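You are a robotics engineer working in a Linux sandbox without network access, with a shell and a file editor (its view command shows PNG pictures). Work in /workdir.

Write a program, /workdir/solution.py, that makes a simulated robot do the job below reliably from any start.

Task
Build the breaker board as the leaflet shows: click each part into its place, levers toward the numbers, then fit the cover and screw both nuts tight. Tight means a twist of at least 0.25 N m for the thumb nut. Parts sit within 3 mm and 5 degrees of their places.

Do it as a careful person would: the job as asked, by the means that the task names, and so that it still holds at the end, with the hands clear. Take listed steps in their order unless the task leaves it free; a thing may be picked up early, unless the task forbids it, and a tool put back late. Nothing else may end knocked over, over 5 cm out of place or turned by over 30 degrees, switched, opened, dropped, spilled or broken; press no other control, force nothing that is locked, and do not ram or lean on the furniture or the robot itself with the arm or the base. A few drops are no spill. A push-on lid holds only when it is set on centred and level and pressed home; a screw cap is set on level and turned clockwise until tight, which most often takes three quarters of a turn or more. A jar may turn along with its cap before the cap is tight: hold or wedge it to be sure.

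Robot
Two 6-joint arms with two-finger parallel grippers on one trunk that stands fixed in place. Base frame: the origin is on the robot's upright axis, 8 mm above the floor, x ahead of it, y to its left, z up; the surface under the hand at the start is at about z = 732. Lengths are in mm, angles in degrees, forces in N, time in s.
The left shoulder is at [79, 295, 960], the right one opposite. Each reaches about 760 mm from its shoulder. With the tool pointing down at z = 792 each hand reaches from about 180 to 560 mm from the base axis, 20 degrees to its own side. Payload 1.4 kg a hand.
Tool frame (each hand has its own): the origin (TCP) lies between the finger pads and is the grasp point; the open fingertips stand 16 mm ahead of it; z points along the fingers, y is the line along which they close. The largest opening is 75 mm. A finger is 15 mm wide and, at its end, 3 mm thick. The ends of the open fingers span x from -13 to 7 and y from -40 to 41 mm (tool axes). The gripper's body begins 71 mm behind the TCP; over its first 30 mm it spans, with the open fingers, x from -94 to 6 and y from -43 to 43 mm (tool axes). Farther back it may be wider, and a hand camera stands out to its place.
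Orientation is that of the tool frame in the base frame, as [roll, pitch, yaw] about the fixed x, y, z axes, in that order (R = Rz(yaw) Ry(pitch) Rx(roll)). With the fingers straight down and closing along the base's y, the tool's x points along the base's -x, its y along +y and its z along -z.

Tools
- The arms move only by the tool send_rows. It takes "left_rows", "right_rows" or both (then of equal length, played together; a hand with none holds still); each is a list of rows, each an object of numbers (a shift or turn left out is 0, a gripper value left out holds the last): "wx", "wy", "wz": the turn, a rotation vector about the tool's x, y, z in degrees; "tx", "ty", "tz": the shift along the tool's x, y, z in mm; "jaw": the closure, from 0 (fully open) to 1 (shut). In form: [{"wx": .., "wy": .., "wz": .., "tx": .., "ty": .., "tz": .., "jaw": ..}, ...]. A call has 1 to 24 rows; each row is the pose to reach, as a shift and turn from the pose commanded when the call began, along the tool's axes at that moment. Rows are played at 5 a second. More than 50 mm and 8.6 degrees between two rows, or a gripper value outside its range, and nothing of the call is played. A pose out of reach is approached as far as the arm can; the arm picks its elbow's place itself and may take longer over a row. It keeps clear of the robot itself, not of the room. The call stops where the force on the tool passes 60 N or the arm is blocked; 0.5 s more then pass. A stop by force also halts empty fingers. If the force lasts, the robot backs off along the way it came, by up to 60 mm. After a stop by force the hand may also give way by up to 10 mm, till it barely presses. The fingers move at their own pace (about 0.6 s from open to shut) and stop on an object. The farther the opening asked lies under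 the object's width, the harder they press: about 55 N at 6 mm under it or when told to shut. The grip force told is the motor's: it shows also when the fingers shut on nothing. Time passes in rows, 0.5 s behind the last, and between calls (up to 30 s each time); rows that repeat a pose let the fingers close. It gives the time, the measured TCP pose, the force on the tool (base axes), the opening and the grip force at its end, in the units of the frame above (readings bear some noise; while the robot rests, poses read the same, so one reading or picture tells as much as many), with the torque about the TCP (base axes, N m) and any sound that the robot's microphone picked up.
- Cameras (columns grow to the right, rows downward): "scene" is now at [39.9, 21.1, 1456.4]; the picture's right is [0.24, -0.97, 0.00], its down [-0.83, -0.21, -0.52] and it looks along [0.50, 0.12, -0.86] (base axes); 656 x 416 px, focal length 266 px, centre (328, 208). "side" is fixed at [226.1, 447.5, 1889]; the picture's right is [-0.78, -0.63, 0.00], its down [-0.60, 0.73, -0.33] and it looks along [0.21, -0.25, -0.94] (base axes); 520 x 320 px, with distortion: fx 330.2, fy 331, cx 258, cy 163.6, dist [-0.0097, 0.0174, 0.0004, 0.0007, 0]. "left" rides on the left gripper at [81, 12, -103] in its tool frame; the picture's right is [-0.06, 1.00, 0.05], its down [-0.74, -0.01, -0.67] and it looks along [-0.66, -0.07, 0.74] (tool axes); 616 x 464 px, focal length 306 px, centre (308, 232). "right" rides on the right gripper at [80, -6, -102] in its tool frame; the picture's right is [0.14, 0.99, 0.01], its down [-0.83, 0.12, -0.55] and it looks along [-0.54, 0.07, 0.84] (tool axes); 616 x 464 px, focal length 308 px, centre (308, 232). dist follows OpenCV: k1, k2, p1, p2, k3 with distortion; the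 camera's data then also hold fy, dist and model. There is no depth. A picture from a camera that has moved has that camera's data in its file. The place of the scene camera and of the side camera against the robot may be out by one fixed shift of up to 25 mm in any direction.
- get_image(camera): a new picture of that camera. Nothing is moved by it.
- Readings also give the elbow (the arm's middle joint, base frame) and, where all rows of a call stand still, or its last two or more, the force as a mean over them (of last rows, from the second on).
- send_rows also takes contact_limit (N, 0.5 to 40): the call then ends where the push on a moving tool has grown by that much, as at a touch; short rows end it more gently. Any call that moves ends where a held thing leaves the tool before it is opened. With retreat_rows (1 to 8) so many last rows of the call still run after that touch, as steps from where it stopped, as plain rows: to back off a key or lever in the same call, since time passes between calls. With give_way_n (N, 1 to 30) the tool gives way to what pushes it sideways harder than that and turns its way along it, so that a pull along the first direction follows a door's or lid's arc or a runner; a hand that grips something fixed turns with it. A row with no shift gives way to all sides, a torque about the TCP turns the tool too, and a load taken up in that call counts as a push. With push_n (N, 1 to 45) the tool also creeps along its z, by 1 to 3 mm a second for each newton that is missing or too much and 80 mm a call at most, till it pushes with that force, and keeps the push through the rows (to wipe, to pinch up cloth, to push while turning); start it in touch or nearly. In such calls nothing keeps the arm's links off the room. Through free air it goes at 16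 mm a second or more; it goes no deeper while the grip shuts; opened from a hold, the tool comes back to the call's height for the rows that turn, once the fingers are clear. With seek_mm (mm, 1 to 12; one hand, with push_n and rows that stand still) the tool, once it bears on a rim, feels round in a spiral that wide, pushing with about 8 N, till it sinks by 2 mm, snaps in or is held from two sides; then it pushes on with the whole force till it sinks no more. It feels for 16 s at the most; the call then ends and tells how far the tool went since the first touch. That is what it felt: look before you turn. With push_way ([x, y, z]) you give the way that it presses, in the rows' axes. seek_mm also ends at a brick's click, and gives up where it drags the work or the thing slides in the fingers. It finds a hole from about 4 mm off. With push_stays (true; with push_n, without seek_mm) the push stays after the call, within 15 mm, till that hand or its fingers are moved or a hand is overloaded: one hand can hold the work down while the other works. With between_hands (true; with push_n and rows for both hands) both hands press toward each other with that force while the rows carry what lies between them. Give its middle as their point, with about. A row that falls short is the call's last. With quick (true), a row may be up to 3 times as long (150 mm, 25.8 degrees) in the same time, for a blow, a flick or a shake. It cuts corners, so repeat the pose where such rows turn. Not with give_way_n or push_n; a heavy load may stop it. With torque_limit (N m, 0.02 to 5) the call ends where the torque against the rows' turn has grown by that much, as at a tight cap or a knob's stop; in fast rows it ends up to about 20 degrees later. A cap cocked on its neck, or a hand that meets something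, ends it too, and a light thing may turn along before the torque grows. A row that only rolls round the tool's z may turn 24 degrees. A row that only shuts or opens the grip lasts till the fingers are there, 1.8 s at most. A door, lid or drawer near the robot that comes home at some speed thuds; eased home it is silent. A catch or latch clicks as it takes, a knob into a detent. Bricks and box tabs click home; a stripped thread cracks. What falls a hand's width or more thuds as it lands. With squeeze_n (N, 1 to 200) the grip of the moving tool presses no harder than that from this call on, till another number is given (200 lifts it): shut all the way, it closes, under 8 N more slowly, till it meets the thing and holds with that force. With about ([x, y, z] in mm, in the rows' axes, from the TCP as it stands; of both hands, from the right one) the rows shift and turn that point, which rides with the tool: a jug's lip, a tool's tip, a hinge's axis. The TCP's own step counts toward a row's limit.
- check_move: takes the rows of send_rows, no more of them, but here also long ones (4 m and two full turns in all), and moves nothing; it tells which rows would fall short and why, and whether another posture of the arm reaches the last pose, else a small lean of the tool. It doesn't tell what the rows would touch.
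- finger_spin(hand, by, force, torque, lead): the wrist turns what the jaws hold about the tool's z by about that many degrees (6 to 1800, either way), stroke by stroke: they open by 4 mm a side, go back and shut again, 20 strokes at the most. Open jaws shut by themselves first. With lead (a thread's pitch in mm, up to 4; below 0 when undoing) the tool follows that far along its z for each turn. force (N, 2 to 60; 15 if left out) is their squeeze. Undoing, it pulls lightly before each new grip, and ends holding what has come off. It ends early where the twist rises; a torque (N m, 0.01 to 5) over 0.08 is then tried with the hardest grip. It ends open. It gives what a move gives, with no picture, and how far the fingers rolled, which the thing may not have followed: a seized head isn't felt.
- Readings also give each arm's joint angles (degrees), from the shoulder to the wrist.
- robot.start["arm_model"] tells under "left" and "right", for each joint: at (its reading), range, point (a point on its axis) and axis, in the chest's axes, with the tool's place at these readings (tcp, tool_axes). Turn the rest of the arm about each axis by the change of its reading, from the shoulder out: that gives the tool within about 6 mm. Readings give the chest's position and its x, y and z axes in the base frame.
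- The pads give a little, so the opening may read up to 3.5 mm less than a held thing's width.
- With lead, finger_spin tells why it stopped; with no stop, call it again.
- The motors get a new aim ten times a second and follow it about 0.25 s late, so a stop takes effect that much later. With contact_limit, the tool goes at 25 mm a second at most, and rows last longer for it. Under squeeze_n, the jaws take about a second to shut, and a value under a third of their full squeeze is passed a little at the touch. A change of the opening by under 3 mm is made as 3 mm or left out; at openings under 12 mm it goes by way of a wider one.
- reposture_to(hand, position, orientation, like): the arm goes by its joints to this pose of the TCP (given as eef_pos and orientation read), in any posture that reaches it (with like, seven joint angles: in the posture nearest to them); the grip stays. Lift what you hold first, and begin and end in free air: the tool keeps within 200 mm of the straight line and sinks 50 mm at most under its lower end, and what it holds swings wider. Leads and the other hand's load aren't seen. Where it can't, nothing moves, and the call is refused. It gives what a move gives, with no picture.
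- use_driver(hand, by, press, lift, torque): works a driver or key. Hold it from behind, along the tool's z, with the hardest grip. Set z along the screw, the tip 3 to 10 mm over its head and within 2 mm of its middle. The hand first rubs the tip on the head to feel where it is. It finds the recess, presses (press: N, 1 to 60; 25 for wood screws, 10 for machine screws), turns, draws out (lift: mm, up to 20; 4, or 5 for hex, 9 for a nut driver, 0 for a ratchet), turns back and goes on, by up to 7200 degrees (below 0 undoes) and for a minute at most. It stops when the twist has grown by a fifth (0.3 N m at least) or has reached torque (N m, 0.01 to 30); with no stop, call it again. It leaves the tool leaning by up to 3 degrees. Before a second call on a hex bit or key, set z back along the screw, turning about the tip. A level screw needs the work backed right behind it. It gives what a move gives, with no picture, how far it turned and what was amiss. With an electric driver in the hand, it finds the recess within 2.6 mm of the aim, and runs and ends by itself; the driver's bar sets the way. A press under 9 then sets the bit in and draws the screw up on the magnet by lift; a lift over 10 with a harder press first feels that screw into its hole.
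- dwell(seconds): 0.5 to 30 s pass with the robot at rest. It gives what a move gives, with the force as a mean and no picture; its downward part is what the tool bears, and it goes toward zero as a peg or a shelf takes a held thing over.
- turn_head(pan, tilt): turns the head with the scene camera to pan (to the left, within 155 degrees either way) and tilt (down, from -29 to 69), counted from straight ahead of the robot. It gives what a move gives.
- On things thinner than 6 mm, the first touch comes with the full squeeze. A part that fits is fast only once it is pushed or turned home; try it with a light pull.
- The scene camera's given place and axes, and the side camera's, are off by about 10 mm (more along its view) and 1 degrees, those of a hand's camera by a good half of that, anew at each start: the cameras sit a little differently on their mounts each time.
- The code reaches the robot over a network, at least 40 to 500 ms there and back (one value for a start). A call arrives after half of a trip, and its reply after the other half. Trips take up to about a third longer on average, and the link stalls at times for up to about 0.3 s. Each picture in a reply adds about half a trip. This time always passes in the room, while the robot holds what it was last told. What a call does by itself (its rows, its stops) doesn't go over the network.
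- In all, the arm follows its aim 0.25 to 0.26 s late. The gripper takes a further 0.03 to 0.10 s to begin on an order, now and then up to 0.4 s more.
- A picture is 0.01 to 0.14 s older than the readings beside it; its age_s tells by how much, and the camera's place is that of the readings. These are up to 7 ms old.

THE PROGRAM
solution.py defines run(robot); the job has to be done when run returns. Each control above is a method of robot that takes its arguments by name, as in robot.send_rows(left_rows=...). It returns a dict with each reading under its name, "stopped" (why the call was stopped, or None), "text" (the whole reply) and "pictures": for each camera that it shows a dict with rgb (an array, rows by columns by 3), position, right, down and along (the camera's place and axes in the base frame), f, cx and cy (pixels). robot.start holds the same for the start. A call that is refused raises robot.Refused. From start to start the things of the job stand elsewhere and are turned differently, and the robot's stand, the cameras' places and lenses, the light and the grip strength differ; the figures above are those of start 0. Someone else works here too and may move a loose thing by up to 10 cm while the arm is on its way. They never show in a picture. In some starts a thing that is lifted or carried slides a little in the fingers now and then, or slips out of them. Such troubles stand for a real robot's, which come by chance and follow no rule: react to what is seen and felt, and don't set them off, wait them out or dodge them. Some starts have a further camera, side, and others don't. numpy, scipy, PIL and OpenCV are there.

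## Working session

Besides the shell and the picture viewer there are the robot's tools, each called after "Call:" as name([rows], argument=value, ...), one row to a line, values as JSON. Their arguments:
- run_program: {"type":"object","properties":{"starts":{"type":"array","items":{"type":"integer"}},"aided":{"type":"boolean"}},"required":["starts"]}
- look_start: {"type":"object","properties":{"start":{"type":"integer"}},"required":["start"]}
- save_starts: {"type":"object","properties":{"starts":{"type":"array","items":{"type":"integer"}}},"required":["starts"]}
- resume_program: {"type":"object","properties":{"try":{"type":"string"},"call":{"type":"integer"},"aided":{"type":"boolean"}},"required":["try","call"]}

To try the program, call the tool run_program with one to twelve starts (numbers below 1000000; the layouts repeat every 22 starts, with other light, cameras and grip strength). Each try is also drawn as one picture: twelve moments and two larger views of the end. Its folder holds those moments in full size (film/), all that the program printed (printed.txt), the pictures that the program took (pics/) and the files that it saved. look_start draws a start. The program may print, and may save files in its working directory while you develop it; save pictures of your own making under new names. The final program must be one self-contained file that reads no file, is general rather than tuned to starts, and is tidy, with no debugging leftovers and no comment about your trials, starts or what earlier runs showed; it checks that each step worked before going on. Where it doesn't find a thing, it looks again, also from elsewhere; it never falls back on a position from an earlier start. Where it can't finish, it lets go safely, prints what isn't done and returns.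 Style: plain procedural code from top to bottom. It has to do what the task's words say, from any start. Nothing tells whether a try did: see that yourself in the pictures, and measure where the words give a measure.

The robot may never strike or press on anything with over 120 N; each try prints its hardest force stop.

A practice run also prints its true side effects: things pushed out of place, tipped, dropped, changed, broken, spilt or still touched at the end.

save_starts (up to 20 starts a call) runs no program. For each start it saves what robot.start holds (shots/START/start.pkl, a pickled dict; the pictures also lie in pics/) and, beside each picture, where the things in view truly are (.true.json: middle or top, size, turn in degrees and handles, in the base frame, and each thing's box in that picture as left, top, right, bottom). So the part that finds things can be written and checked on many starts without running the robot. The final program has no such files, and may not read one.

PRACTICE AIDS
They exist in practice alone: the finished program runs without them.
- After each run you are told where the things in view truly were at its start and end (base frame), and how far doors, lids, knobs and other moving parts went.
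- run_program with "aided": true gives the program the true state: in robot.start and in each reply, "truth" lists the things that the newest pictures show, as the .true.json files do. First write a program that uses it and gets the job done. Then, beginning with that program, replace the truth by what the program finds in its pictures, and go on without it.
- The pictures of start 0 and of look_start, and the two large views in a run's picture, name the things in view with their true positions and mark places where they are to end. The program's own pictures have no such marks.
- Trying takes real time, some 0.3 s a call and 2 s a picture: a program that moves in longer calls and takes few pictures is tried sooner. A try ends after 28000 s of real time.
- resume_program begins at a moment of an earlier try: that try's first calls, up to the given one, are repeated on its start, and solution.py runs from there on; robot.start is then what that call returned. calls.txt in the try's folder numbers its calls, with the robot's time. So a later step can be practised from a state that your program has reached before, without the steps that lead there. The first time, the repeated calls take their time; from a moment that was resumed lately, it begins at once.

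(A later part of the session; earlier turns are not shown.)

```bash
cd /workdir && cat src/75_fitting.py src/78_survey.py src/80_job.py src/90_begin.py
```

```text
# ---------------------------------------------------------------- fitting parts to the plate

def rims_of(kind):
    """The heights over its seat at which a part must be in line along the plate and across it."""
    return np.multiply({'cover': (16, 16), 'nut': (13, 13)}.get(kind, (4.5, 4.5) if kind in BARS else (10, 6.5)), S.scale)


def offset_from(seat, thing):
    """How far a thing is off its seat, along the plate's axes."""
    miss = twist(inv(pose_of(S.plate) @ seat) @ pose_of(thing))
    return (miss.reshape(2, 3) @ seat[:3, :3].T).ravel()


def board_marks(hand):
    """The plate and the fitted parts that tell best where the board is."""
    fitted = [thing for thing in S.things if thing.parent is S.plate and thing.kind != 'nut']
    return [S.plate] + (fitted[::-1][:9:2] if load_of(hand).kind in ('cover', 'nut') else [])


def push(hand, q, forces, point):
    """Presses straight down on a point of the tool's frame, with the arm at the joint angles q."""
    drag, sag = friction(hand, q)
    return play({hand: [q + sag + np.eye(6)[1] * drag + straining(hand, q, (0, 0, -force), point) for force in forces]}, rest=0)


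def set_in(hand, seat):
    """Lowers the load past the rims round its seat."""
    thing = load_of(hand)
    rims = rims_of(thing.kind)
    aside = 5 if thing.kind in MODULES else 0

    def over(x, y, height):
        return pose_of(S.plate) @ shift(x, y, height) @ seat @ inv(thing.place.value)

    travel(hand, raised(hand, over(2 * aside, 0, 0)))
    watch_load(hand, board_marks(hand))
    settle(hand, raised(hand, over(aside, 0, 0)), 3, upward=12, turning=1.5, tries=2)
    for attempt in range(7):
        foot = carry(thing.place.value, np.array([0, RAIL_Y, COVER_TOP]) * (thing.kind == 'cover'))
        glide(hand, over(aside, 0, rims[0] + 8), 10)
        arc = (adjoint(inv(pose(foot, (inv(tool_of(hand)) @ pose_of(S.plate))[:3, :3]))) @ jacobian(hand, S.arms[hand].q))[:3, 1]
        x, y = (0, 0.6, -0.6, 0, 1.2, -1.2, 0)[attempt], (rims[0] - rims[1]) * arc[1] / arc[2]
        for _ in range(4):
            watch_load(hand, board_marks(hand))
            if settle(hand, over(x, y, rims[0]), 0.7, foot, 2.5, 0.35 if thing.kind == 'cover' else 0.6, 7, 4) == 0:
                break
        log('  ABOVE', attempt, offset_from(seat, thing), arc / arc[2])  #DEV
        bear_down(hand, offset_from(seat, thing)[2] - rims[1] + 4, foot)
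        for slide in range(3):
            watch_load(hand, board_marks(hand))
            miss = offset_from(seat, thing)
            log('  DOWN', thing.kind, hand, attempt, slide, miss)  #DEV
            if miss[2] < rims[1] - 1.5:
                return foot
            if miss[2] > rims[0] - 0.5 or slide == 2:
                break
            way = -pose_of(S.plate)[:2, :2] @ miss[:2]
            bear_down(hand, 4, foot, np.r_[way + unit(way) * (4 + 2 * slide), -miss[5]])
        glide(hand, shift(0, 0, 12) @ tool_of(hand), 6)
    raise Setback(f"the {thing.kind} won't go into its place")


def click_in(hand, seat):
    thing = load_of(hand)
    foot = set_in(hand, seat)
    heard = push(hand, joints_for(hand, pose_of(S.plate) @ shift(0, 0, 1) @ seat @ inv(thing.place.value)), (2, 5, 5), foot)['text']
    watch_load(hand, board_marks(hand))
    log('  PUSHED', offset_from(seat, thing), S.arms[hand].force, 'heard' in heard and heard[heard.find('heard'):][:30])  #DEV
    if offset_from(seat, thing)[2] > 4:
        raise Setback(f'the {thing.kind} is caught over its seat')
    q = S.arms[hand].q
    for force in (12,) if thing.kind == 'cover' else (13, 20, 27, 34, 41, 46):
        if 'snap' not in heard:
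            heard = push(hand, q, (force - 4, force), foot)['text']
            log('  press', force, S.arms[hand].force, 'heard' in heard and heard[heard.find('heard'):][:30])  #DEV
    play({hand: swing(inverse(hand, S.arms[hand].aim), q + friction(hand, q)[1])})
    watch_load(hand, board_marks(hand))
    log('  SEATED', thing.kind, hand, offset_from(seat, thing))  #DEV
    if 'snap' not in heard and thing.kind != 'cover':
        raise Setback(f"the {thing.kind} didn't click")
    let_go(hand, S.arms[hand].gap)
    assign(thing, S.plate, seat, np.diag([0.5, 0.5, 0.3, 0.3, 0.3, 0.5]) ** 2)
    glide(hand, raised(hand, tool_of(hand)))


def thread_on(hand, seat):
    """Slips a nut over its stud, down to where the thread begins."""
    nut = load_of(hand)
    foot = set_in(hand, seat)
    push(hand, joints_for(hand, pose_of(S.plate) @ shift(0, 0, THREAD) @ seat @ inv(nut.place.value)), (2, 4, 4), foot)
    watch_load(hand, board_marks(hand))
    log('  NUT ON', offset_from(seat, nut))  #DEV
    if offset_from(seat, nut)[2] > THREAD + 3:
        raise Setback('the nut is caught on its stud')
    let_go(hand, S.arms[hand].gap - 10)
    assign(nut, S.plate, shift(0, 0, THREAD) @ seat, np.diag([0.3, 0.3, 1, 0.5, 0.5, 1]) ** 2)
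    glide(hand, raised(hand, tool_of(hand)))


def round_nut(nut, angle):
    """The tool round a nut on its stud, turned by an angle from where the fingers have most room."""
    place = nut.place.value[:3, 3] + (0, 0, NUT_TOP * S.scale + 8.5)
    return pose_of(S.plate) @ tool_down(place, 180 * (place[0] > 0) + angle) @ shift(6, 0, 0)


def stroke(hand, nut, angle, shut, **options):
    """Opens or shuts the jaws, then turns the tool round the nut to an angle; gives the twist that it feels."""
    start = bearing((inv(round_nut(nut, 0)) @ tool_of(hand))[0, :3])
    path = [joints_for(hand, round_nut(nut, step)) for step in np.linspace(start, angle, 2 + int(abs(angle - start) / 15))[1:]]
    aims = [inverse(hand, S.arms[hand].aim)] + lead(hand, path)
    return play({hand: aims}, {hand: 0 if shut else NUT_WIDTH * S.scale + 9}, 1, quick=True, **options)[hand + '_torque'][2]


def tighten(nut):
    """Runs a nut down by some strokes and tries its hold; tells whether it is tight."""
    checkpoint('tighten')  #DEV
    angles = np.arange(-35, 36, 5)
    costs = {hand: np.minimum(posture_cost(hand, round_nut(nut, angles)), 20) for hand in HANDS}
    hand = min(HANDS, key=lambda hand: costs[hand].sum())
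    angles = angles[costs[hand] <= max(np.sort(costs[hand])[4], 19)]
    marks = [next(thing for thing in S.things if thing.kind == 'cover')]
    travel(hand, shift(0, 0, 22) @ round_nut(nut, angles.mean()), NUT_WIDTH * S.scale + 16)
    look(hand, [S.plate] + marks, 0)
    settle(hand, round_nut(nut, angles.mean()), 2, upward=4, turning=3, drop=16, tries=4)
    bear_down(hand, tool_of(hand)[2, 3] - round_nut(nut, 0)[2, 3], (0, 0, 8))
    idle = [0.1]
    for count in range(8 + int(360 * nut.place.value[2, 3] - 360 * (PLATE_TOP + COVER_TOP) * S.scale) // int(PITCH * np.ptp(angles))):
        stroke(hand, nut, angles[-1], False)
        if count % 8 == 0:
            look(hand, marks, 0)
        settle(hand, round_nut(nut, angles[-1]), 3.5, upward=2.5, turning=6, tries=2)
        log('  stroke', count, twist(inv(round_nut(nut, angles[-1])) @ tool_of(hand))[:3], idle[-1])  #DEV
        try:
            idle.append(stroke(hand, nut, angles[0], True, squeeze_n=30, torque_limit=0.2))
        except Setback:
            break
        if idle[-1] > np.median(idle) + 0.2 or S.arms[hand].gap < NUT_WIDTH * S.scale - 4:
            break
        nut.place.value[2, 3] = max(nut.place.value[2, 3] - PITCH * np.ptp(angles) / 360, (PLATE_TOP + COVER_TOP) * S.scale)
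    stroke(hand, nut, angles.mean() + 12, False)
    tight = any(stroke(hand, nut, angle, True, squeeze_n=200) > np.median(idle) + 0.4 for angle in angles.mean() + np.arange(8, -17, -4))
    log('  TIGHT', tight, count, S.reply[hand + '_torque'], np.median(idle), S.arms[hand].gap)  #DEV
    let_go(hand, NUT_WIDTH * S.scale - 10)
    glide(hand, raised(hand, tool_of(hand)))
    return tight
# ---------------------------------------------------------------- keeping track of the table

KIT = ('plate', 'main switch', 'earth leakage unit', 'surge arrester', 'geyser breaker', 'plug breaker', 'plug breaker',
       'stove breaker', 'neutral bar', 'earth bar', 'cover', 'light breaker', 'light breaker', 'blanking module', 'nut', 'nut')
ROUNDS = ((((330, 110), (590, 110), (700, 380), (490, 480), (250, 430)), 345, 0),
          (((240, 90), (450, 0), (430, 280), (700, 150), (680, 580), (420, 620), (180, 480)), 320, -30))


def view_of(hand, place, height=340.0, aside=0.0):
    """Takes a picture that looks down on a place of the table, past the hand's fingers."""
    mount = S.arms[hand].mount.value
    turns, tilts = (grid.ravel() for grid in np.meshgrid(np.arange(-60, 61, 15), np.arange(-25, 41, 5)))
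    tools = rot(2, bearing(place - SHOULDER[hand][:2]) + turns) @ rot(1, 180 - tilts)
    rays = tools[:, :3, :3] @ mount[:3, :3] @ [0, -0.3, 1]
    tools[:, :3, 3] = np.r_[place, table_z()] + rays * height / rays[:, 2:] - tools[:, :3, :3] @ mount[:3, 3]
    costs = posture_cost(hand, tools) + np.abs(tilts) / 8 + np.abs(turns - aside) / 15
    if np.isfinite(costs.min()):
        travel(hand, tools[costs.argmin()], 75)
    return take_view(hand)


def lost_things():
    return [thing for thing in S.things if thing.parent is None]


def search(views, least=1.0, leaning=False):
    postures = {hand: arm.q for hand, arm in S.arms.items()}
    for view in views:
        view.fits = [(thing, fit) for thing, fit in view.fits if thing not in lost_things()]
    for thing in lost_things():
        if discover(views, thing, least, leaning) and S.ground is None:
            solve_afresh(views)
    for hand, q in postures.items():
        note_travel(S.arms[hand], q)


def survey(places, height, aside):
    """Pictures of the whole table, each hand taking its own side."""
    views = []
    for hand in HANDS:
        for x, y in places:
            views.append(view_of(hand, np.array([x, y * SIDE[hand]]), height, aside * SIDE[hand]))
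            learn_mount(views[-1])
            review(views[-1])
    return views


def review(view):
    """Follows the things in a picture, and gives up the places of small loose ones that plainly aren't there."""
    for thing, T in sorted(things_in_sight(view), key=lambda item: size(item[1][:3, 3]) + 400 * (item[0].kind == 'nut')):
        if size(T[:3, 3]) < 520 and not track(view, thing) and thing.parent == 'table' and thing.kind not in LARGE:
            if well_in_sight(view, thing) and getattr(match_thing(view, thing), 'match', 1) < 0.4:
                thing.parent = None


def find_all(near=()):
    """Looks for the things whose places aren't known: near these places first, then all over the table."""
    views = []
    for place in near:
        for height, aside in ((340, 0), (300, 45), (300, -45)):
            if lost_things():
                views.append(view_of(HANDS[int(place[1] < 0)], place[:2], height, aside))
                review(views[-1])
                search(views[-1:], 1.12)
    search(views, 1.12, leaning=True)
    search(views)
    for places, height, aside in ROUNDS:
        if lost_things():
            views += survey(places, height, aside)
            search(views, 1.1)
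    for least, leaning in ((1.0, False), (1.0, True), (0.9, False)):
        search(views, least, leaning)
    log('FOUND', [t.kind for t in lost_things()])  #DEV
    if lost_things():
        raise Setback("can't find the " + ', the '.join(thing.kind for thing in lost_things()))
    return True


def free_hands():
    """Takes the empty hands off everything, then sets down what a hand still holds."""
    for hand, arm in S.arms.items():
        thing = load_of(hand)
        if thing and arm.gap < 4:
            leave(thing, pose_of(thing), 50, 90)
            S.doubted.append(thing)
        if not load_of(hand):
            let_go(hand, arm.gap)
            if load_of(OTHER[hand]) and size(tool_of('left')[:3, 3] - tool_of('right')[:3, 3]) < 120:
                glide(hand, tool_of(hand) @ shift(0, 0, -50), 10)
        glide(hand, raised(hand, tool_of(hand)))
        realign(hand)
    for hand in HANDS:
        if load_of(hand):
            put_down(hand, spot_for(hand, load_of(hand)))


def recover():
    free_hands()
    near = [middle_of(thing) for thing in S.doubted if thing.parent == 'table']
    while S.doubted:
        S.doubted.pop().parent = None
    find_all(near)
# ---------------------------------------------------------------- the job


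def carry_out(plan):
    """Makes the planned move; tells whether it ends with the thing in a hand."""
    log('PLAN', describe(plan))  #DEV
    if np.isinf(plan.cost):
        raise Setback(f'no hand can get at the {plan.thing.kind}')
    if plan.grip is None:
        rake(plan.hand, plan.thing, plan.hold, plan.tip, plan.way)
    elif plan.thing.kind == 'cover' and plan.spot is not None:
        draw(plan.thing, {plan.hand: plan.grip}, plan.spot)
    else:
        pick(plan.hand, plan.thing, plan.grip)
        if plan.spot is not None:
            put_down(plan.hand, plan.spot)
            plan.thing.tried = 0.0
    return plan.thing.parent in HANDS


def bring_plate():
    """Clears a thing out of the plate's lane, or draws the plate once the lane is clear; tells whether it is there."""
    checkpoint('plate')  #DEV
    drag, S.station = S.drag, S.drag.path[-1]
    if size((pose_of(S.plate) - S.station)[:2, 3]) < 25:
        S.lane = np.zeros(GRID, np.uint8)
        return True
    drag.path = slide_path(S.plate, pose_of(S.plate), S.station)
    S.lane = lane_of(drag)
    crossed = things_in(S.lane)
    log('DRAG', S.station[:3, 3], drag.cost, [t.kind for t in crossed])  #DEV
    for thing in sorted(crossed, key=lambda thing: grip_costs(thing, pose_of(thing), obstacles(thing)).min()):
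        plan = plan_next(thing, seats_of(thing.kind), direct=False)
        if np.isfinite(plan.cost):
            return carry_out(plan)
    draw(S.plate, drag.grips, S.station)
    return False


def advance(kind, x):
    """Does the next thing that brings a part to its place; tells whether it is there."""
    checkpoint(kind, x)  #DEV
    S.station, seats = pose_of(S.plate), seats_of(kind, x)
    for thing in known_things():
        if thing.kind == kind == 'nut' and thing.parent is S.plate and thing.place.value[0, 3] * x > 0:
            return tighten(thing)
    loose = [thing for thing in known_things() if thing.kind == kind and thing.parent is not S.plate]
    plan = min((plan_next(thing, seats) for thing in loose), key=lambda plan: plan.cost)
    if not carry_out(plan):
        return False
    thing = plan.thing
    if grips_of(thing).uses[thing.grip] == 'pass':
        pass_over(thing.parent, seats)
    seat = min(seats, key=lambda seat: fit_costs(thing, [seat])[HANDS.index(thing.parent), thing.grip])
    (thread_on if kind == 'nut' else click_in)(thing.parent, seat)
    return kind != 'nut'


def persist(step, *arguments):
    """Repeats a step till it tells that it is done, and sets things right after each setback."""
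    setbacks, upset = 0, False
    for _ in range(25):
        try:
            if upset:
                recover()
            upset = False
            if step(*arguments):
                return
        except (Setback, S.robot.Refused) as setback:
            log('SETBACK', setback)  #DEV
            setbacks, upset = setbacks + 1, True
            if setbacks > D.most: raise  #DEV
            if setbacks > 9:
                raise
    raise Setback('a step is getting nowhere')
def begin(robot):
    vars(S).clear()
    S.robot, S.random, S.shapes = robot, np.random.default_rng(1), make_shapes()
    S.doubt, S.unknowns, S.things, S.arms, S.scale = np.zeros((0, 0)), [], [], {}, 1.0
    S.doubted, S.ground, S.grips, S.pairs, S.lane = [], None, {}, None, np.zeros(GRID, np.uint8)
    S.turns = np.array([pose(axes=axes) for axes in Rotation.from_quat(S.random.normal(size=(6000, 4))).as_matrix()])
    S.size, S.table = add_unknown(np.array([1.0]), [0.05]), add_unknown(np.array([738.0]), [10.0])
    for hand in HANDS:
        start = read_pose(robot.start, hand)
        S.arms[hand] = Record(aim=start, q=inverse(hand, start), sag=np.zeros(6), casts=[], drift=add_unknown(np.eye(4), DRIFT),
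                              bend=add_unknown(np.zeros(10), [1.0, 1.2, 1.5, 2.0, 2.0, 2.5, 0.15, 0.2, 0.5, 0.5]),
                              mount=add_unknown(inv(start) @ told_pose(robot.start['pictures'][hand]), [3.5, 3.5, 8.0, 0.5, 0.5, 0.5]))
    note_reply(robot.start)
    for hand in HANDS:
        learn_mount(take_view(hand, robot.start['pictures'][hand]))
    for kind in KIT:
        add_thing(kind)
    S.plate = S.things[KIT.index('plate')]


def build(undone):
    """Works through the leaflet and strikes each finished step off the list."""
    persist(find_all)
    against_truth(S.robot.start.get('truth'))  #DEV
    learn_ground()
    S.drag = plan_drag()
    persist(bring_plate)
    while undone:
        persist(advance, *undone[0])
        undone.pop(0)


def run(robot):
    robot = Spy(robot)  #DEV
    begin(robot)
    undone = list(STEPS)
    S.undone = undone  #DEV
    try:
        build(undone)
    except (Setback, robot.Refused) as setback:
        print(f'Giving up: {setback}. Not done: {", ".join(kind for kind, _ in undone)}.')
    except Exception: log(traceback.format_exc()); print('CRASH'); return  #DEV
    for _ in range(3):
        with suppress(Setback, robot.Refused):
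            free_hands()
            for hand in HANDS:
                park(hand)
            return
```

```bash
cd /workdir && cat src/60_planning.py
```

```text
# ---------------------------------------------------------------- choosing grips and places

WORK_LOW, WORK_HIGH = np.array([-80, -35, -50, -78, -68, -110]), np.array([80, 100, 76, 80, 68, 110])
CARRY_HEIGHT, CELL, GRID = 108.0, 4.0, (450, 300)
REGRIP_COST = 7.0


def gripper_balls(hand, gaps):
    """Middles (one set for each opening) and radii of balls that fill a gripper, its wrist and its camera."""
    balls = []
    for z, back, thick in ((14.5, -8, 3), (9, -13, 4.2), (3, -18, 5.2), (-4, -24, 6.5), (-12, -31, 8.2),
                           (-21, -40, 12), (-32, -56, 16.5), (-46, -90, 21)):
        for x in np.linspace(back + thick / 2, 7 - thick / 2, 2 + int((7 - back - thick) / max(thick, 11))):
            balls += [(x, k * thick / 2, z, thick / 2, k) for k in (-1, 1)]
    balls += [(x, y, -71, 21, 0) for x in (-78, -55, -33, -10) for y in (-29, 0, 29)]
    balls += [(-44, 0, -110, 34, 0), (-44, 0, -165, 52, 0)]
    balls.append((*carry(S.arms[hand].mount.value, np.array([0, 0, -11.0])), 21, 0))
    balls = np.array(balls)
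    return balls[:, :3] + np.multiply.outer(np.asarray(gaps) / 2, balls[:, 4:] * [0, 1, 0]), balls[:, 3]


def blocks_of(shape, T):
    thick = (shape.high - shape.low).min(1) > 2
    return [(inv(T @ pose((low + high) / 2)), (high - low) / 2)
            for low, high in zip(shape.low[thick] * S.scale, shape.high[thick] * S.scale)]


def obstacles(*without):
    return [block for thing in known_things() if thing.parent not in HANDS and thing not in without
            for block in blocks_of(thing.shape, pose_of(thing))]


def clearance(middles, radii, blocks):
    """How far each set of balls stays from the blocks."""
    least = np.full(len(middles), 99.0)
    for back, half in blocks:
        near = size(carry(back, middles[:, 0])) < size(half) + 240
        out = np.abs(carry(back, middles[near])) - half
        least[near] = np.minimum(least[near], (size(np.maximum(out, 0)) - radii).min(1))
    return least


def tightness(room):
    return np.where(room > 1, 16 * np.exp(-np.maximum(room, 0) / 4), np.inf)


def opening_for(width):
    return np.minimum(width + 20, 75)


def grip_families(kind):
    """Where a thing can be pinched: the point, the turn that lays y along the closing line, width, cost and use."""
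    across_x, across_y, across_z = rot(2, 90), np.eye(4), rot(0, 90)
    if kind in MODULES:
        w = MODULES[kind][1]
        return ([((0, 0, 56), across_y, 45, 0, 'fit')]
                + [((x, 0, 58.5), across_y, 45, 0.5, 'fit') for x in (0, 0.4 * w, -0.4 * w)]
                + [((0, y, z), across_x, 2 * w, cost, 'move') for y, z, cost in ((0, 42, 0), (0, 56, 1), (-28, 35, 2), (28, 35, 2))]
                + [((x, y, 22), across_z, 44, 2, 'move') for x in (0.4 * w, -0.4 * w) for y in (-35, 35)])
    if kind in BARS:
        return ([((x, 0, 18), across_y, 11.4, abs(x) / 6, 'fit') for x in (0, -7, 7)]
                + [((x, y, 14), across_z, BAR_TOP, abs(x) / 25, 'pass') for x in (0, -23, 23) for y in (-4, 4)])
    if kind == 'nut':
        return [((0, 0, z), rot(2, angle), NUT_WIDTH, 0, 'fit') for angle in range(0, 180, 15) for z in (10, 11.5)]
    if kind == 'cover':
        return ([((0, 36.8, 61.5), across_y, 12.7, 0, 'fit')]
                + [((x, 36.8, 61.5), across_y, 12.7, 0, 'move') for x in (-32, 32)]
                + [((x, RAIL_Y, 45), across_x, 29, 1, 'move') for x in (-135.5, 135.5)]
                + [((x, -55.3, 45), across_y, 39.4, 1 + abs(x) / 100, 'move') for x in (-85, -45, 0, 45, 85)])
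    return [((x, RAIL_Y, 44), rot(2, angle), 11, 0, 'move') for x in (-STUD_X, STUD_X) for angle in range(0, 180, 15)]


def grips_of(thing):
    """All grips on a kind of thing, as tool poses in its frame."""
    if thing.kind not in S.grips:
        rows = [(pose(np.multiply(point, S.scale)) @ across @ rot(2, flip) @ rot(1, angle) @ shift(0, 0, -8),
                 width * S.scale, cost, use) for point, across, width, cost, use in grip_families(thing.kind)
                for flip in (0, 180) for angle in np.arange(0, 360, 7.5)]
        tools, widths, costs, uses = (np.array(column) for column in zip(*rows))
        middles, radii = gripper_balls('left', opening_for(widths))
        room = clearance(carry(tools, middles), radii, blocks_of(thing.shape, np.eye(4)))
        keep = room > 0.5
        S.grips[thing.kind] = Record(tools=tools[keep], widths=widths[keep], uses=uses[keep],
                                     costs=(costs + 3 * ramp(room, 4, 0))[keep])
    return S.grips[thing.kind]


def body_room(hand, tools):
    """How far the gripper stays from the robot's own stand and shoulder."""
    balls = np.array([(-10, 38, -15, 62), (-10, -38, -15, 62), (-58, 0, -68, 102), (94, 0, -122, 47.0)])
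    middles = carry(tools, balls[:, :3])
    stand = size(np.maximum(np.abs(middles) - (127, 410, 833), 0))
    shoulder = size((middles - SHOULDER[hand])[..., :2]) - 25
    return (np.minimum(stand, shoulder) - balls[:, 3]).min(-1)


def posture_cost(hand, tools):
    q, room = inverse(hand, tools), body_room(hand, tools)
    margin = np.minimum(q - WORK_LOW, WORK_HIGH - q)
    cost = ramp(margin, 18, 0) ** 2 @ [2, 2, 2, 1, 2, 1.5] + 6 * ramp(q[..., 2], 15, -50) ** 2 + 5 * ramp(room, 55, 22) ** 2
    wrist = tools[..., :3, 3] - tools[..., :3, :3] @ np.array(TOOL)
    clear = (size((wrist - SHOULDER[hand])[..., :2]) > 170) & (wrist[..., 0] > 150) & (room > 22)
    return np.where((margin.min(-1) > 0) & clear, cost, np.inf)


def reach_cost(hand, tools):
    """The cost of the postures at tool poses and above them."""
    return posture_cost(hand, tools) + 0.2 * posture_cost(hand, shift(0, 0, 90) @ tools)


def table_cost(hand, tools, widths):
    middles, radii = gripper_balls(hand, opening_for(widths))
    room = (middles * tools[:, None, 2, :3]).sum(2) + tools[:, 2, 3:] - radii - table_z()
    tips, rest = room[:, radii < 3].min(1), room[:, radii > 5].min(1)
    upright = (tips > -0.5) & (np.abs(tools[:, 2, 1]) < 0.6) & (tools[:, 2, 2] < -0.3)
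    return np.where(upright, 2 * ramp(tips, 2, -1) + 0.5 * tightness(rest) + 2 * (1 + tools[:, 2, 2]), np.inf)


def crowding_cost(hand, tools, widths, blocks):
    middles, radii = gripper_balls(hand, opening_for(widths))
    return tightness(clearance(carry(tools, middles), radii, blocks))


def grip_costs(thing, T, blocks, before=0.0):
    """For both hands, the cost of each grip on the thing at the pose T, added to a cost before."""
    grips = grips_of(thing)
    tools, costs = T @ grips.tools, np.zeros((2, len(grips.costs))) + grips.costs / 2 + before
    for hand, cost in zip(HANDS, costs):
        cost += reach_cost(hand, tools)
        live = np.isfinite(cost)
        cost[live] += table_cost(hand, tools[live], grips.widths[live])
        live = np.isfinite(cost)
        cost[live] += crowding_cost(hand, tools[live], grips.widths[live], blocks)
    return costs


def resting_poses(kind):
    """The ways a thing can lie on the table, with its middle over the origin; upright comes first."""
    turns = [np.eye(4)]
    if kind in MODULES:
        turns += [rot(1, 90), rot(1, -90), rot(0, 90), rot(0, -90)] + [rot(1, 180)] * (kind == 'blanking module')
    if kind in BARS:
        turns += [rot(0, 90), rot(0, -90)]
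    shape = S.shapes[kind]
    return [shift(0, 0, np.ptp(carry(T, shape.box)[:, 2]) * S.scale / 2) @ T @ pose(-shape.middle * S.scale) for T in turns]


def rest_of(thing, T):
    return max(resting_poses(thing.kind), key=lambda rest: rest[2, :3] @ T[2, :3])


def cells(points):
    return points[..., :2] / CELL + [0, GRID[0] / 2]


def outline(thing, T=None):
    return carry(pose_of(thing) if T is None else T, thing.shape.box * S.scale)


def room_map(*without, lane=1):
    """The distance from each cell of the table to the nearest thing or to the lane that is kept free."""
    free = 1 - lane * S.lane
    for thing in known_things():
        if thing.parent not in HANDS and thing not in without:
            fill(free, cells(outline(thing)), 0)
    return cv2.distanceTransform(free, cv2.DIST_L2, 5) * CELL


def learn_ground():
    """The table is known to lie between the things that stand on it."""
    inside = np.zeros(GRID, np.uint8)
    fill(inside, cells(np.concatenate([outline(thing) for thing in known_things()])), 1)
    S.ground = CELL * (cv2.distanceTransform(inside, cv2.DIST_L2, 5) - cv2.distanceTransform(1 - inside, cv2.DIST_L2, 5))


def footprint(thing, rest):
    """Points in the thing's frame that cover the table under it in a resting pose."""
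    half = outline(thing, rest).max(0)
    xs, ys = (np.linspace(-reach, reach, 2 + int(reach / 12)) for reach in half[:2])
    return carry(inv(rest), np.array([(x, y, 0) for x in xs for y in ys]))


def free_spots(thing):
    """For each resting pose: poses on free table, and their costs."""
    room, groups = room_map(thing), []
    rows, columns = np.nonzero((room > 20) & (S.ground > 4) & (np.arange(GRID[1]) * CELL < 620))
    for rest in resting_poses(thing.kind)[:3] if len(rows) else ():
        chosen = S.random.integers(0, len(rows), 6000)
        spots = rot(2, S.random.uniform(-180, 180, len(chosen)))
        spots[:, :3, 3] = np.c_[columns[chosen] * CELL, (rows[chosen] - GRID[0] / 2) * CELL, np.full(len(chosen), table_z())]
        under = cells(carry(spots @ rest, footprint(thing, rest)))
        inside = sample(S.ground, under)
        costs = (tightness((sample(room, under).min(1) - 8) / 2.5) + size(spots[:, :2, 3] - middle_of(thing)[:2]) / 400
                 + np.where(inside.min(1) > -0.3 * size(thing.shape.box[0] - thing.shape.middle) - 8,
                            3 * ramp(inside.min(1), 5, -25), np.inf))
        keep = np.flatnonzero(np.isfinite(costs))[:1500]
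        groups.append((shift(0, 0, table_z()) @ rest, spots[keep] @ rest, costs[keep]))
    return groups


def rough_costs(thing, costs, rest, spots):
    """The least cost of any of the rated grips at each spot, other things left aside."""
    grips, least = grips_of(thing), np.full(len(spots), np.inf)
    for hand, cost in zip(HANDS, costs):
        cost = cost + table_cost(hand, rest @ grips.tools, grips.widths)
        for i in np.argsort(cost)[:16]:
            if np.isfinite(cost[i]):
                least = np.minimum(least, cost[i] + reach_cost(hand, spots @ grips.tools[i]))
    return least


def slide_path(thing, start, end):
    """Poses along which a thing is drawn over the table: it turns only once it is well on its way."""
    middle = pose(thing.shape.middle * S.scale)
    return [pose(between(start @ middle, end @ middle, part)[:3, 3], between(start, end, part ** 2)[:3, :3]) @ inv(middle)
            for part in np.linspace(0, 1, 13)[1:]]


def slide_costs(thing, spot, picks, blocks, room):
    path = np.array(slide_path(thing, pose_of(thing), spot))
    touching = (sample(room, cells(carry(path, footprint(thing, resting_poses(thing.kind)[0])))) < 5).any(1)
    costs = grip_costs(thing, spot, blocks, picks) + 12 * touching.sum()
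    for T in path[2:-1:3]:
        costs = np.maximum(costs, grip_costs(thing, T, blocks, np.where(np.isfinite(costs), picks, np.inf)))
    return costs


def as_plan(thing, costs, spot=None, extra=0.0):
    side, grip = np.unravel_index(costs.argmin(), costs.shape)
    return Record(thing=thing, hand=HANDS[side], grip=grip, spot=spot, cost=costs.min() + extra)


def plan_move(thing, goal, direct=True):
    """The next grip, and the spot to set the thing down at unless the grip serves the goal at once."""
    blocks = obstacles(thing)
    picks = grip_costs(thing, pose_of(thing), blocks, thing.tried)
    best = as_plan(thing, picks + goal, extra=0 if direct else np.inf)
    if best.cost < picks.min() + goal.min() + REGRIP_COST or np.isinf(picks.min()):
        return best
    groups, room = free_spots(thing), room_map(thing)
    if not groups:
        return best
    spots, costs = (np.concatenate([group[k] for group in groups]) for k in (1, 2))
    there = np.concatenate([rough_costs(thing, picks, *group[:2]) for group in groups])
    for _ in range(3):
        onward = costs + REGRIP_COST + np.concatenate([rough_costs(thing, goal, *group[:2]) for group in groups])
        for i in np.argsort(there + onward)[:120]:
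            if there[i] + onward[i] < best.cost - 1.5:
                move = (slide_costs(thing, spots[i], picks, blocks, room) if thing.kind == 'cover'
                        else grip_costs(thing, spots[i], blocks, picks))
                plan = as_plan(thing, move, spots[i], costs[i] + REGRIP_COST + grip_costs(thing, spots[i], blocks, goal).min())
                best = min(best, plan, key=lambda option: option.cost)
        if best.cost < picks.min() + onward.min() + REGRIP_COST + 6 or np.isinf(onward.min(initial=np.inf)):
            break
        varied = np.argsort(onward + S.random.uniform(0, 12, len(onward)))[:30]
        goal = np.min([grip_costs(thing, spots[i], blocks, onward[i]) for i in varied], 0)
    return best


def plan_rake(thing, without):
    """A way to draw a thing along under the shut fingertips, to where it can be gripped."""
    T, blocks, room = pose_of(thing), obstacles(thing, *without), room_map(thing, *without, lane=0)
    tops = [np.r_[middle_of(thing)[:2], outline(thing)[:, 2].max()]]
    if thing.kind == 'cover':
        tops = carry(T, corners((-135, -45, COVER_TOP), (135, 30, COVER_TOP)) * S.scale)
    under, moves = carry(T, footprint(thing, rest_of(thing, T))), []
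    for way in (far * rot(2, angle)[:3, 0] for far in (45, 80, 120, 170) for angle in range(0, 360, 20)):
        path = cells(under + np.linspace(way * 20 / size(way), way, 8)[:, None])
        if sample(room, path).min() > 10 and sample(S.ground, path)[-1].mean() > 8:
            moves.append((grip_costs(thing, pose(way) @ T, blocks).min() + size(way) / 50, way))
    best = Record(cost=np.inf)
    for hand in HANDS:
        tools, tips = S.turns[S.turns[:, 2, 2] < -0.4], corners((-5.8, -2.9, 16), (7, 2.9, 16))
        tips = tips[carry(tools, tips)[..., 2].argmin(1)]
        tools[:, :3, 3] = min(tops, key=lambda top: size(top - SHOULDER[hand])) - carry(tools, tips[:, None])[:, 0]
        middles, radii = gripper_balls(hand, 0.0)
        balls, radii = carry(tools, middles[radii > 5]), radii[radii > 5]
        start = posture_cost(hand, tools) + tightness((balls[..., 2] - radii).min(1) - table_z() - 5) + 3 * tools[:, 2, 2] + 3
        start += tightness(clearance(balls, radii, blocks + blocks_of(thing.shape, T)))
        live = np.argsort(start)[:80]
        for cost, way in sorted(moves, key=lambda move: move[0])[:12]:
            costs = cost + start[live] + np.max([posture_cost(hand, pose(part * way) @ tools[live]) + tightness(
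                clearance(balls[live] + part * way, radii, blocks)) for part in (0.33, 0.67, 1)], 0)
            if costs.min() < best.cost:
                i = live[costs.argmin()]
                best = Record(thing=thing, hand=hand, grip=None, hold=inv(T) @ tools[i], tip=tips[i], way=way, cost=costs.min())
    return best


def spot_for(hand, thing):
    """Where a hand can set down its load as it holds it."""
    before = np.full((2, len(grips_of(thing).costs)), np.inf)
    before[HANDS.index(hand), thing.grip] = 0
    blocks, options = obstacles(thing), []
    for rest, spots, costs in free_spots(thing):
        for i in np.argsort(costs + rough_costs(thing, before, rest, spots))[:60]:
            options.append((costs[i] + grip_costs(thing, spots[i], blocks, before).min(), spots[i]))
    return min([(30.0, thing.origin)] + options, key=lambda option: option[0])[1]


def fit_costs(thing, seats):
    """The cost of each grip for putting the thing into the best of these seats, with the plate at its station."""
    grips = grips_of(thing)
    lean = np.degrees(np.arccos(np.clip(-grips.tools[:, 2, 2], -1, 1)))
    costs = np.where((grips.uses == 'fit') & (lean < 40), (lean / 25) ** 4, np.inf)
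    board = [(S.plate.shape, S.station)] + [(part.shape, S.station @ part.place.value) for part in S.things if part.parent is S.plate]
    blocks = [block for shape, T in board for block in blocks_of(shape, T)]
    return np.min([grip_costs(thing, S.station @ seat, blocks, costs) for seat in seats], 0)


def meeting_costs(hand, tool):
    """For each way to turn a thing where the hands meet, the cost of having this tool pose on it."""
    tools = shift(370, 0, table_z() + 175) @ S.turns @ tool
    wrist, costs = -tools[:, :3, :3] @ np.array(TOOL), np.full(len(tools), np.inf)
    apart = (wrist[:, 1] * SIDE[hand] > 50) & (wrist[:, 2] > -10)
    costs[apart] = posture_cost(hand, tools[apart]) + 0.3 * posture_cost(hand, tools[apart] @ shift(0, 0, -55))
    return costs + 8 * ramp(wrist[:, 1] * SIDE[hand], 120, 60) + 8 * ramp(wrist[:, 2], 70, -10)


def passing_pairs(thing):
    """Grips to give and to take a bar by; for each pair, how near the grippers come and what meeting costs each giver."""
    grips = grips_of(thing)
    if S.pairs is None:
        giving = np.flatnonzero((grips.uses == 'pass') & (grips.tools[:, 1, 2] * grips.tools[:, 1, 3] < -5))
        taking = np.flatnonzero((grips.uses == 'fit') & (grips.tools[:, 2, 2] < -0.85))
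        middles, radii = gripper_balls('left', opening_for(grips.widths) + 6)
        balls = carry(grips.tools, middles)
        room = np.array([[(cdist(balls[a], balls[b]) - radii - radii[:, None]).min() for b in taking] for a in giving])
        meeting = []
        for giver in HANDS:
            takes = np.array([meeting_costs(OTHER[giver], tool) for tool in grips.tools[taking]])
            meeting.append([(takes + meeting_costs(giver, tool)).min(1) for tool in grips.tools[giving]])
        S.pairs = giving, taking, tightness(room), np.array(meeting)
    return S.pairs


def plan_passing(thing, seats):
    """The cost, the other hand's grip and the pose of a bar that is to change hands."""
    giving, taking, near, _ = passing_pairs(thing)
    taker = OTHER[thing.parent]
    takes = fit_costs(thing, seats)[HANDS.index(taker), taking] + near[list(giving).index(thing.grip)]
    costs = np.array([meeting_costs(taker, tool) for tool in grips_of(thing).tools[taking]])
    costs += takes[:, None] + meeting_costs(thing.parent, inv(thing.place.value))
    grip, way = np.unravel_index(costs.argmin(), costs.shape)
    return costs.min(), taking[grip], shift(370, 0, table_z() + 175) @ S.turns[way]


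def goal_costs(thing, seats):
    """As fit_costs, but a bar may also get there by way of the other hand."""
    costs = fit_costs(thing, seats)
    if thing.kind in BARS:
        giving, taking, near, meeting = passing_pairs(thing)
        costs[:, giving] = (near + 0.5 * meeting + costs[::-1, None, taking]).min(2) + 2
    return costs


def plan_next(thing, seats, direct=True, waiting=()):
    """The next move on a thing's way to a seat. Where no grip gets at it, it is raked, or a neighbour goes first."""
    best, middle = plan_move(thing, goal_costs(thing, seats), direct), middle_of(thing)[:2]
    least = np.inf if np.isinf(best.cost) else grip_costs(thing, pose_of(thing), obstacles(thing), thing.tried).min()
    if least < 14:
        return best
    way = np.linspace(middle, middle + 130 * unit(SHOULDER[HANDS[int(middle[1] < 0)]][:2] - middle), 8)
    others = [other for other in known_things() if other.parent == 'table' and other not in (thing, S.plate, *waiting)]
    others.sort(key=lambda other: cdist(way, carry(pose_of(other), other.shape.edges[:, :3] * S.scale)[:, :2]).min())
    blocker = None
    for count in range(min(len(others), 3) + 1 if len(waiting) < 3 else 1):
        extra = sum(30 if other.kind == 'cover' else 9 for other in others[:count])
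        gripped = grip_costs(thing, pose_of(thing), obstacles(thing, *others[:count]), thing.tried).min() if count else np.inf
        rake = plan_rake(thing, others[:count]) if min(gripped, least - extra) > 14 else Record(cost=np.inf)
        if extra + min(gripped, rake.cost + 8) < least:
            least = extra + min(gripped, rake.cost + 8)
            best, blocker = (best, others[count - 1]) if count else (rake, None)
    if blocker:
        lane = S.lane
        S.lane = cv2.line(lane.copy(), *(tuple(cell) for cell in cells(way[::7]).astype(int).tolist()), 1, int(130 / CELL))
        aside = plan_next(blocker, seats_of(blocker.kind), False, (thing, *waiting))
        S.lane, best = lane, aside if np.isfinite(aside.cost) else best
    return best


def lane_of(drag):
    """The cells that the plate and the low parts of the grippers sweep, and those between it and the robot."""
    lane = np.zeros(GRID, np.uint8)
    fill(lane, cells(outline(S.plate, shift(-130, 0, 0) @ drag.path[-1])), 1)
    for T in [pose_of(S.plate)] + drag.path:
        fill(lane, cells(outline(S.plate, T)), 1)
        for hand, grip in drag.grips.items():
            middles, radii = gripper_balls(hand, 30.0)
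            middles = carry(T @ grips_of(S.plate).tools[grip], middles)
            fill(lane, cells(middles[middles[:, 2] - radii < table_z() + 84]), 1)
    return cv2.dilate(lane, cv2.getStructuringElement(cv2.MORPH_ELLIPSE, (7, 7)))


def things_in(lane):
    def crosses(thing):
        own = np.zeros(GRID, np.uint8)
        fill(own, cells(outline(thing)), 1)
        return (own & lane).any()
    return [thing for thing in known_things() if thing.parent == 'table' and thing is not S.plate and crosses(thing)]


def work_cost(T):
    """How awkward the plate's far ends are for the hands when it has the pose T."""
    along = T[:3, 0] * np.sign(T[1, 0])
    ends = [(hand, T[:3, 3] - 105 * S.scale * SIDE[hand] * along + [0, 0, 72], bearing(-SIDE[hand] * along)) for hand in HANDS]
    return sum(min(posture_cost(hand, tool_down(place, heading, 22)), 12) for hand, place, heading in ends)


def plan_drag():
    """Where both hands are to draw the plate by its studs, so that each of them reaches all of its slots."""
    start, grips, drags = pose_of(S.plate), grips_of(S.plate), []
    sides = np.sign(grips.tools[:, 0, 3] * start[1, 0]) * [[1], [-1]]
    picks = grip_costs(S.plate, start, [], np.where(sides > 0, 0, np.inf))
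    picks += np.minimum(grip_costs(S.plate, start, obstacles(S.plate)), 20)
    for x in (330, 355, 380, 405, 430):
        for y in (-50, -25, 0, 25, 50):
            for heading in (-10, 0, 10):
                end = shift(x, y, table_z()) @ rot(2, heading + 90 * np.sign(start[1, 0]))
                costs = grip_costs(S.plate, end, [], picks)
                drag = Record(path=slide_path(S.plate, start, end), grips=dict(zip(HANDS, costs.argmin(1))))
                drag.lane = lane_of(drag)
                crossed = things_in(drag.lane)
                drag.cost = (0.3 * costs.min(1).sum() + 2.5 * work_cost(end) + abs(heading) / 20
                             + 30 * ramp(sample(S.ground, cells(end[None, :3, 3]))[0], 60, 15)
                             + sum(12 if thing.kind == 'cover' else 2 for thing in crossed))
                drags.append(drag)
    return min(drags, key=lambda drag: drag.cost)
```

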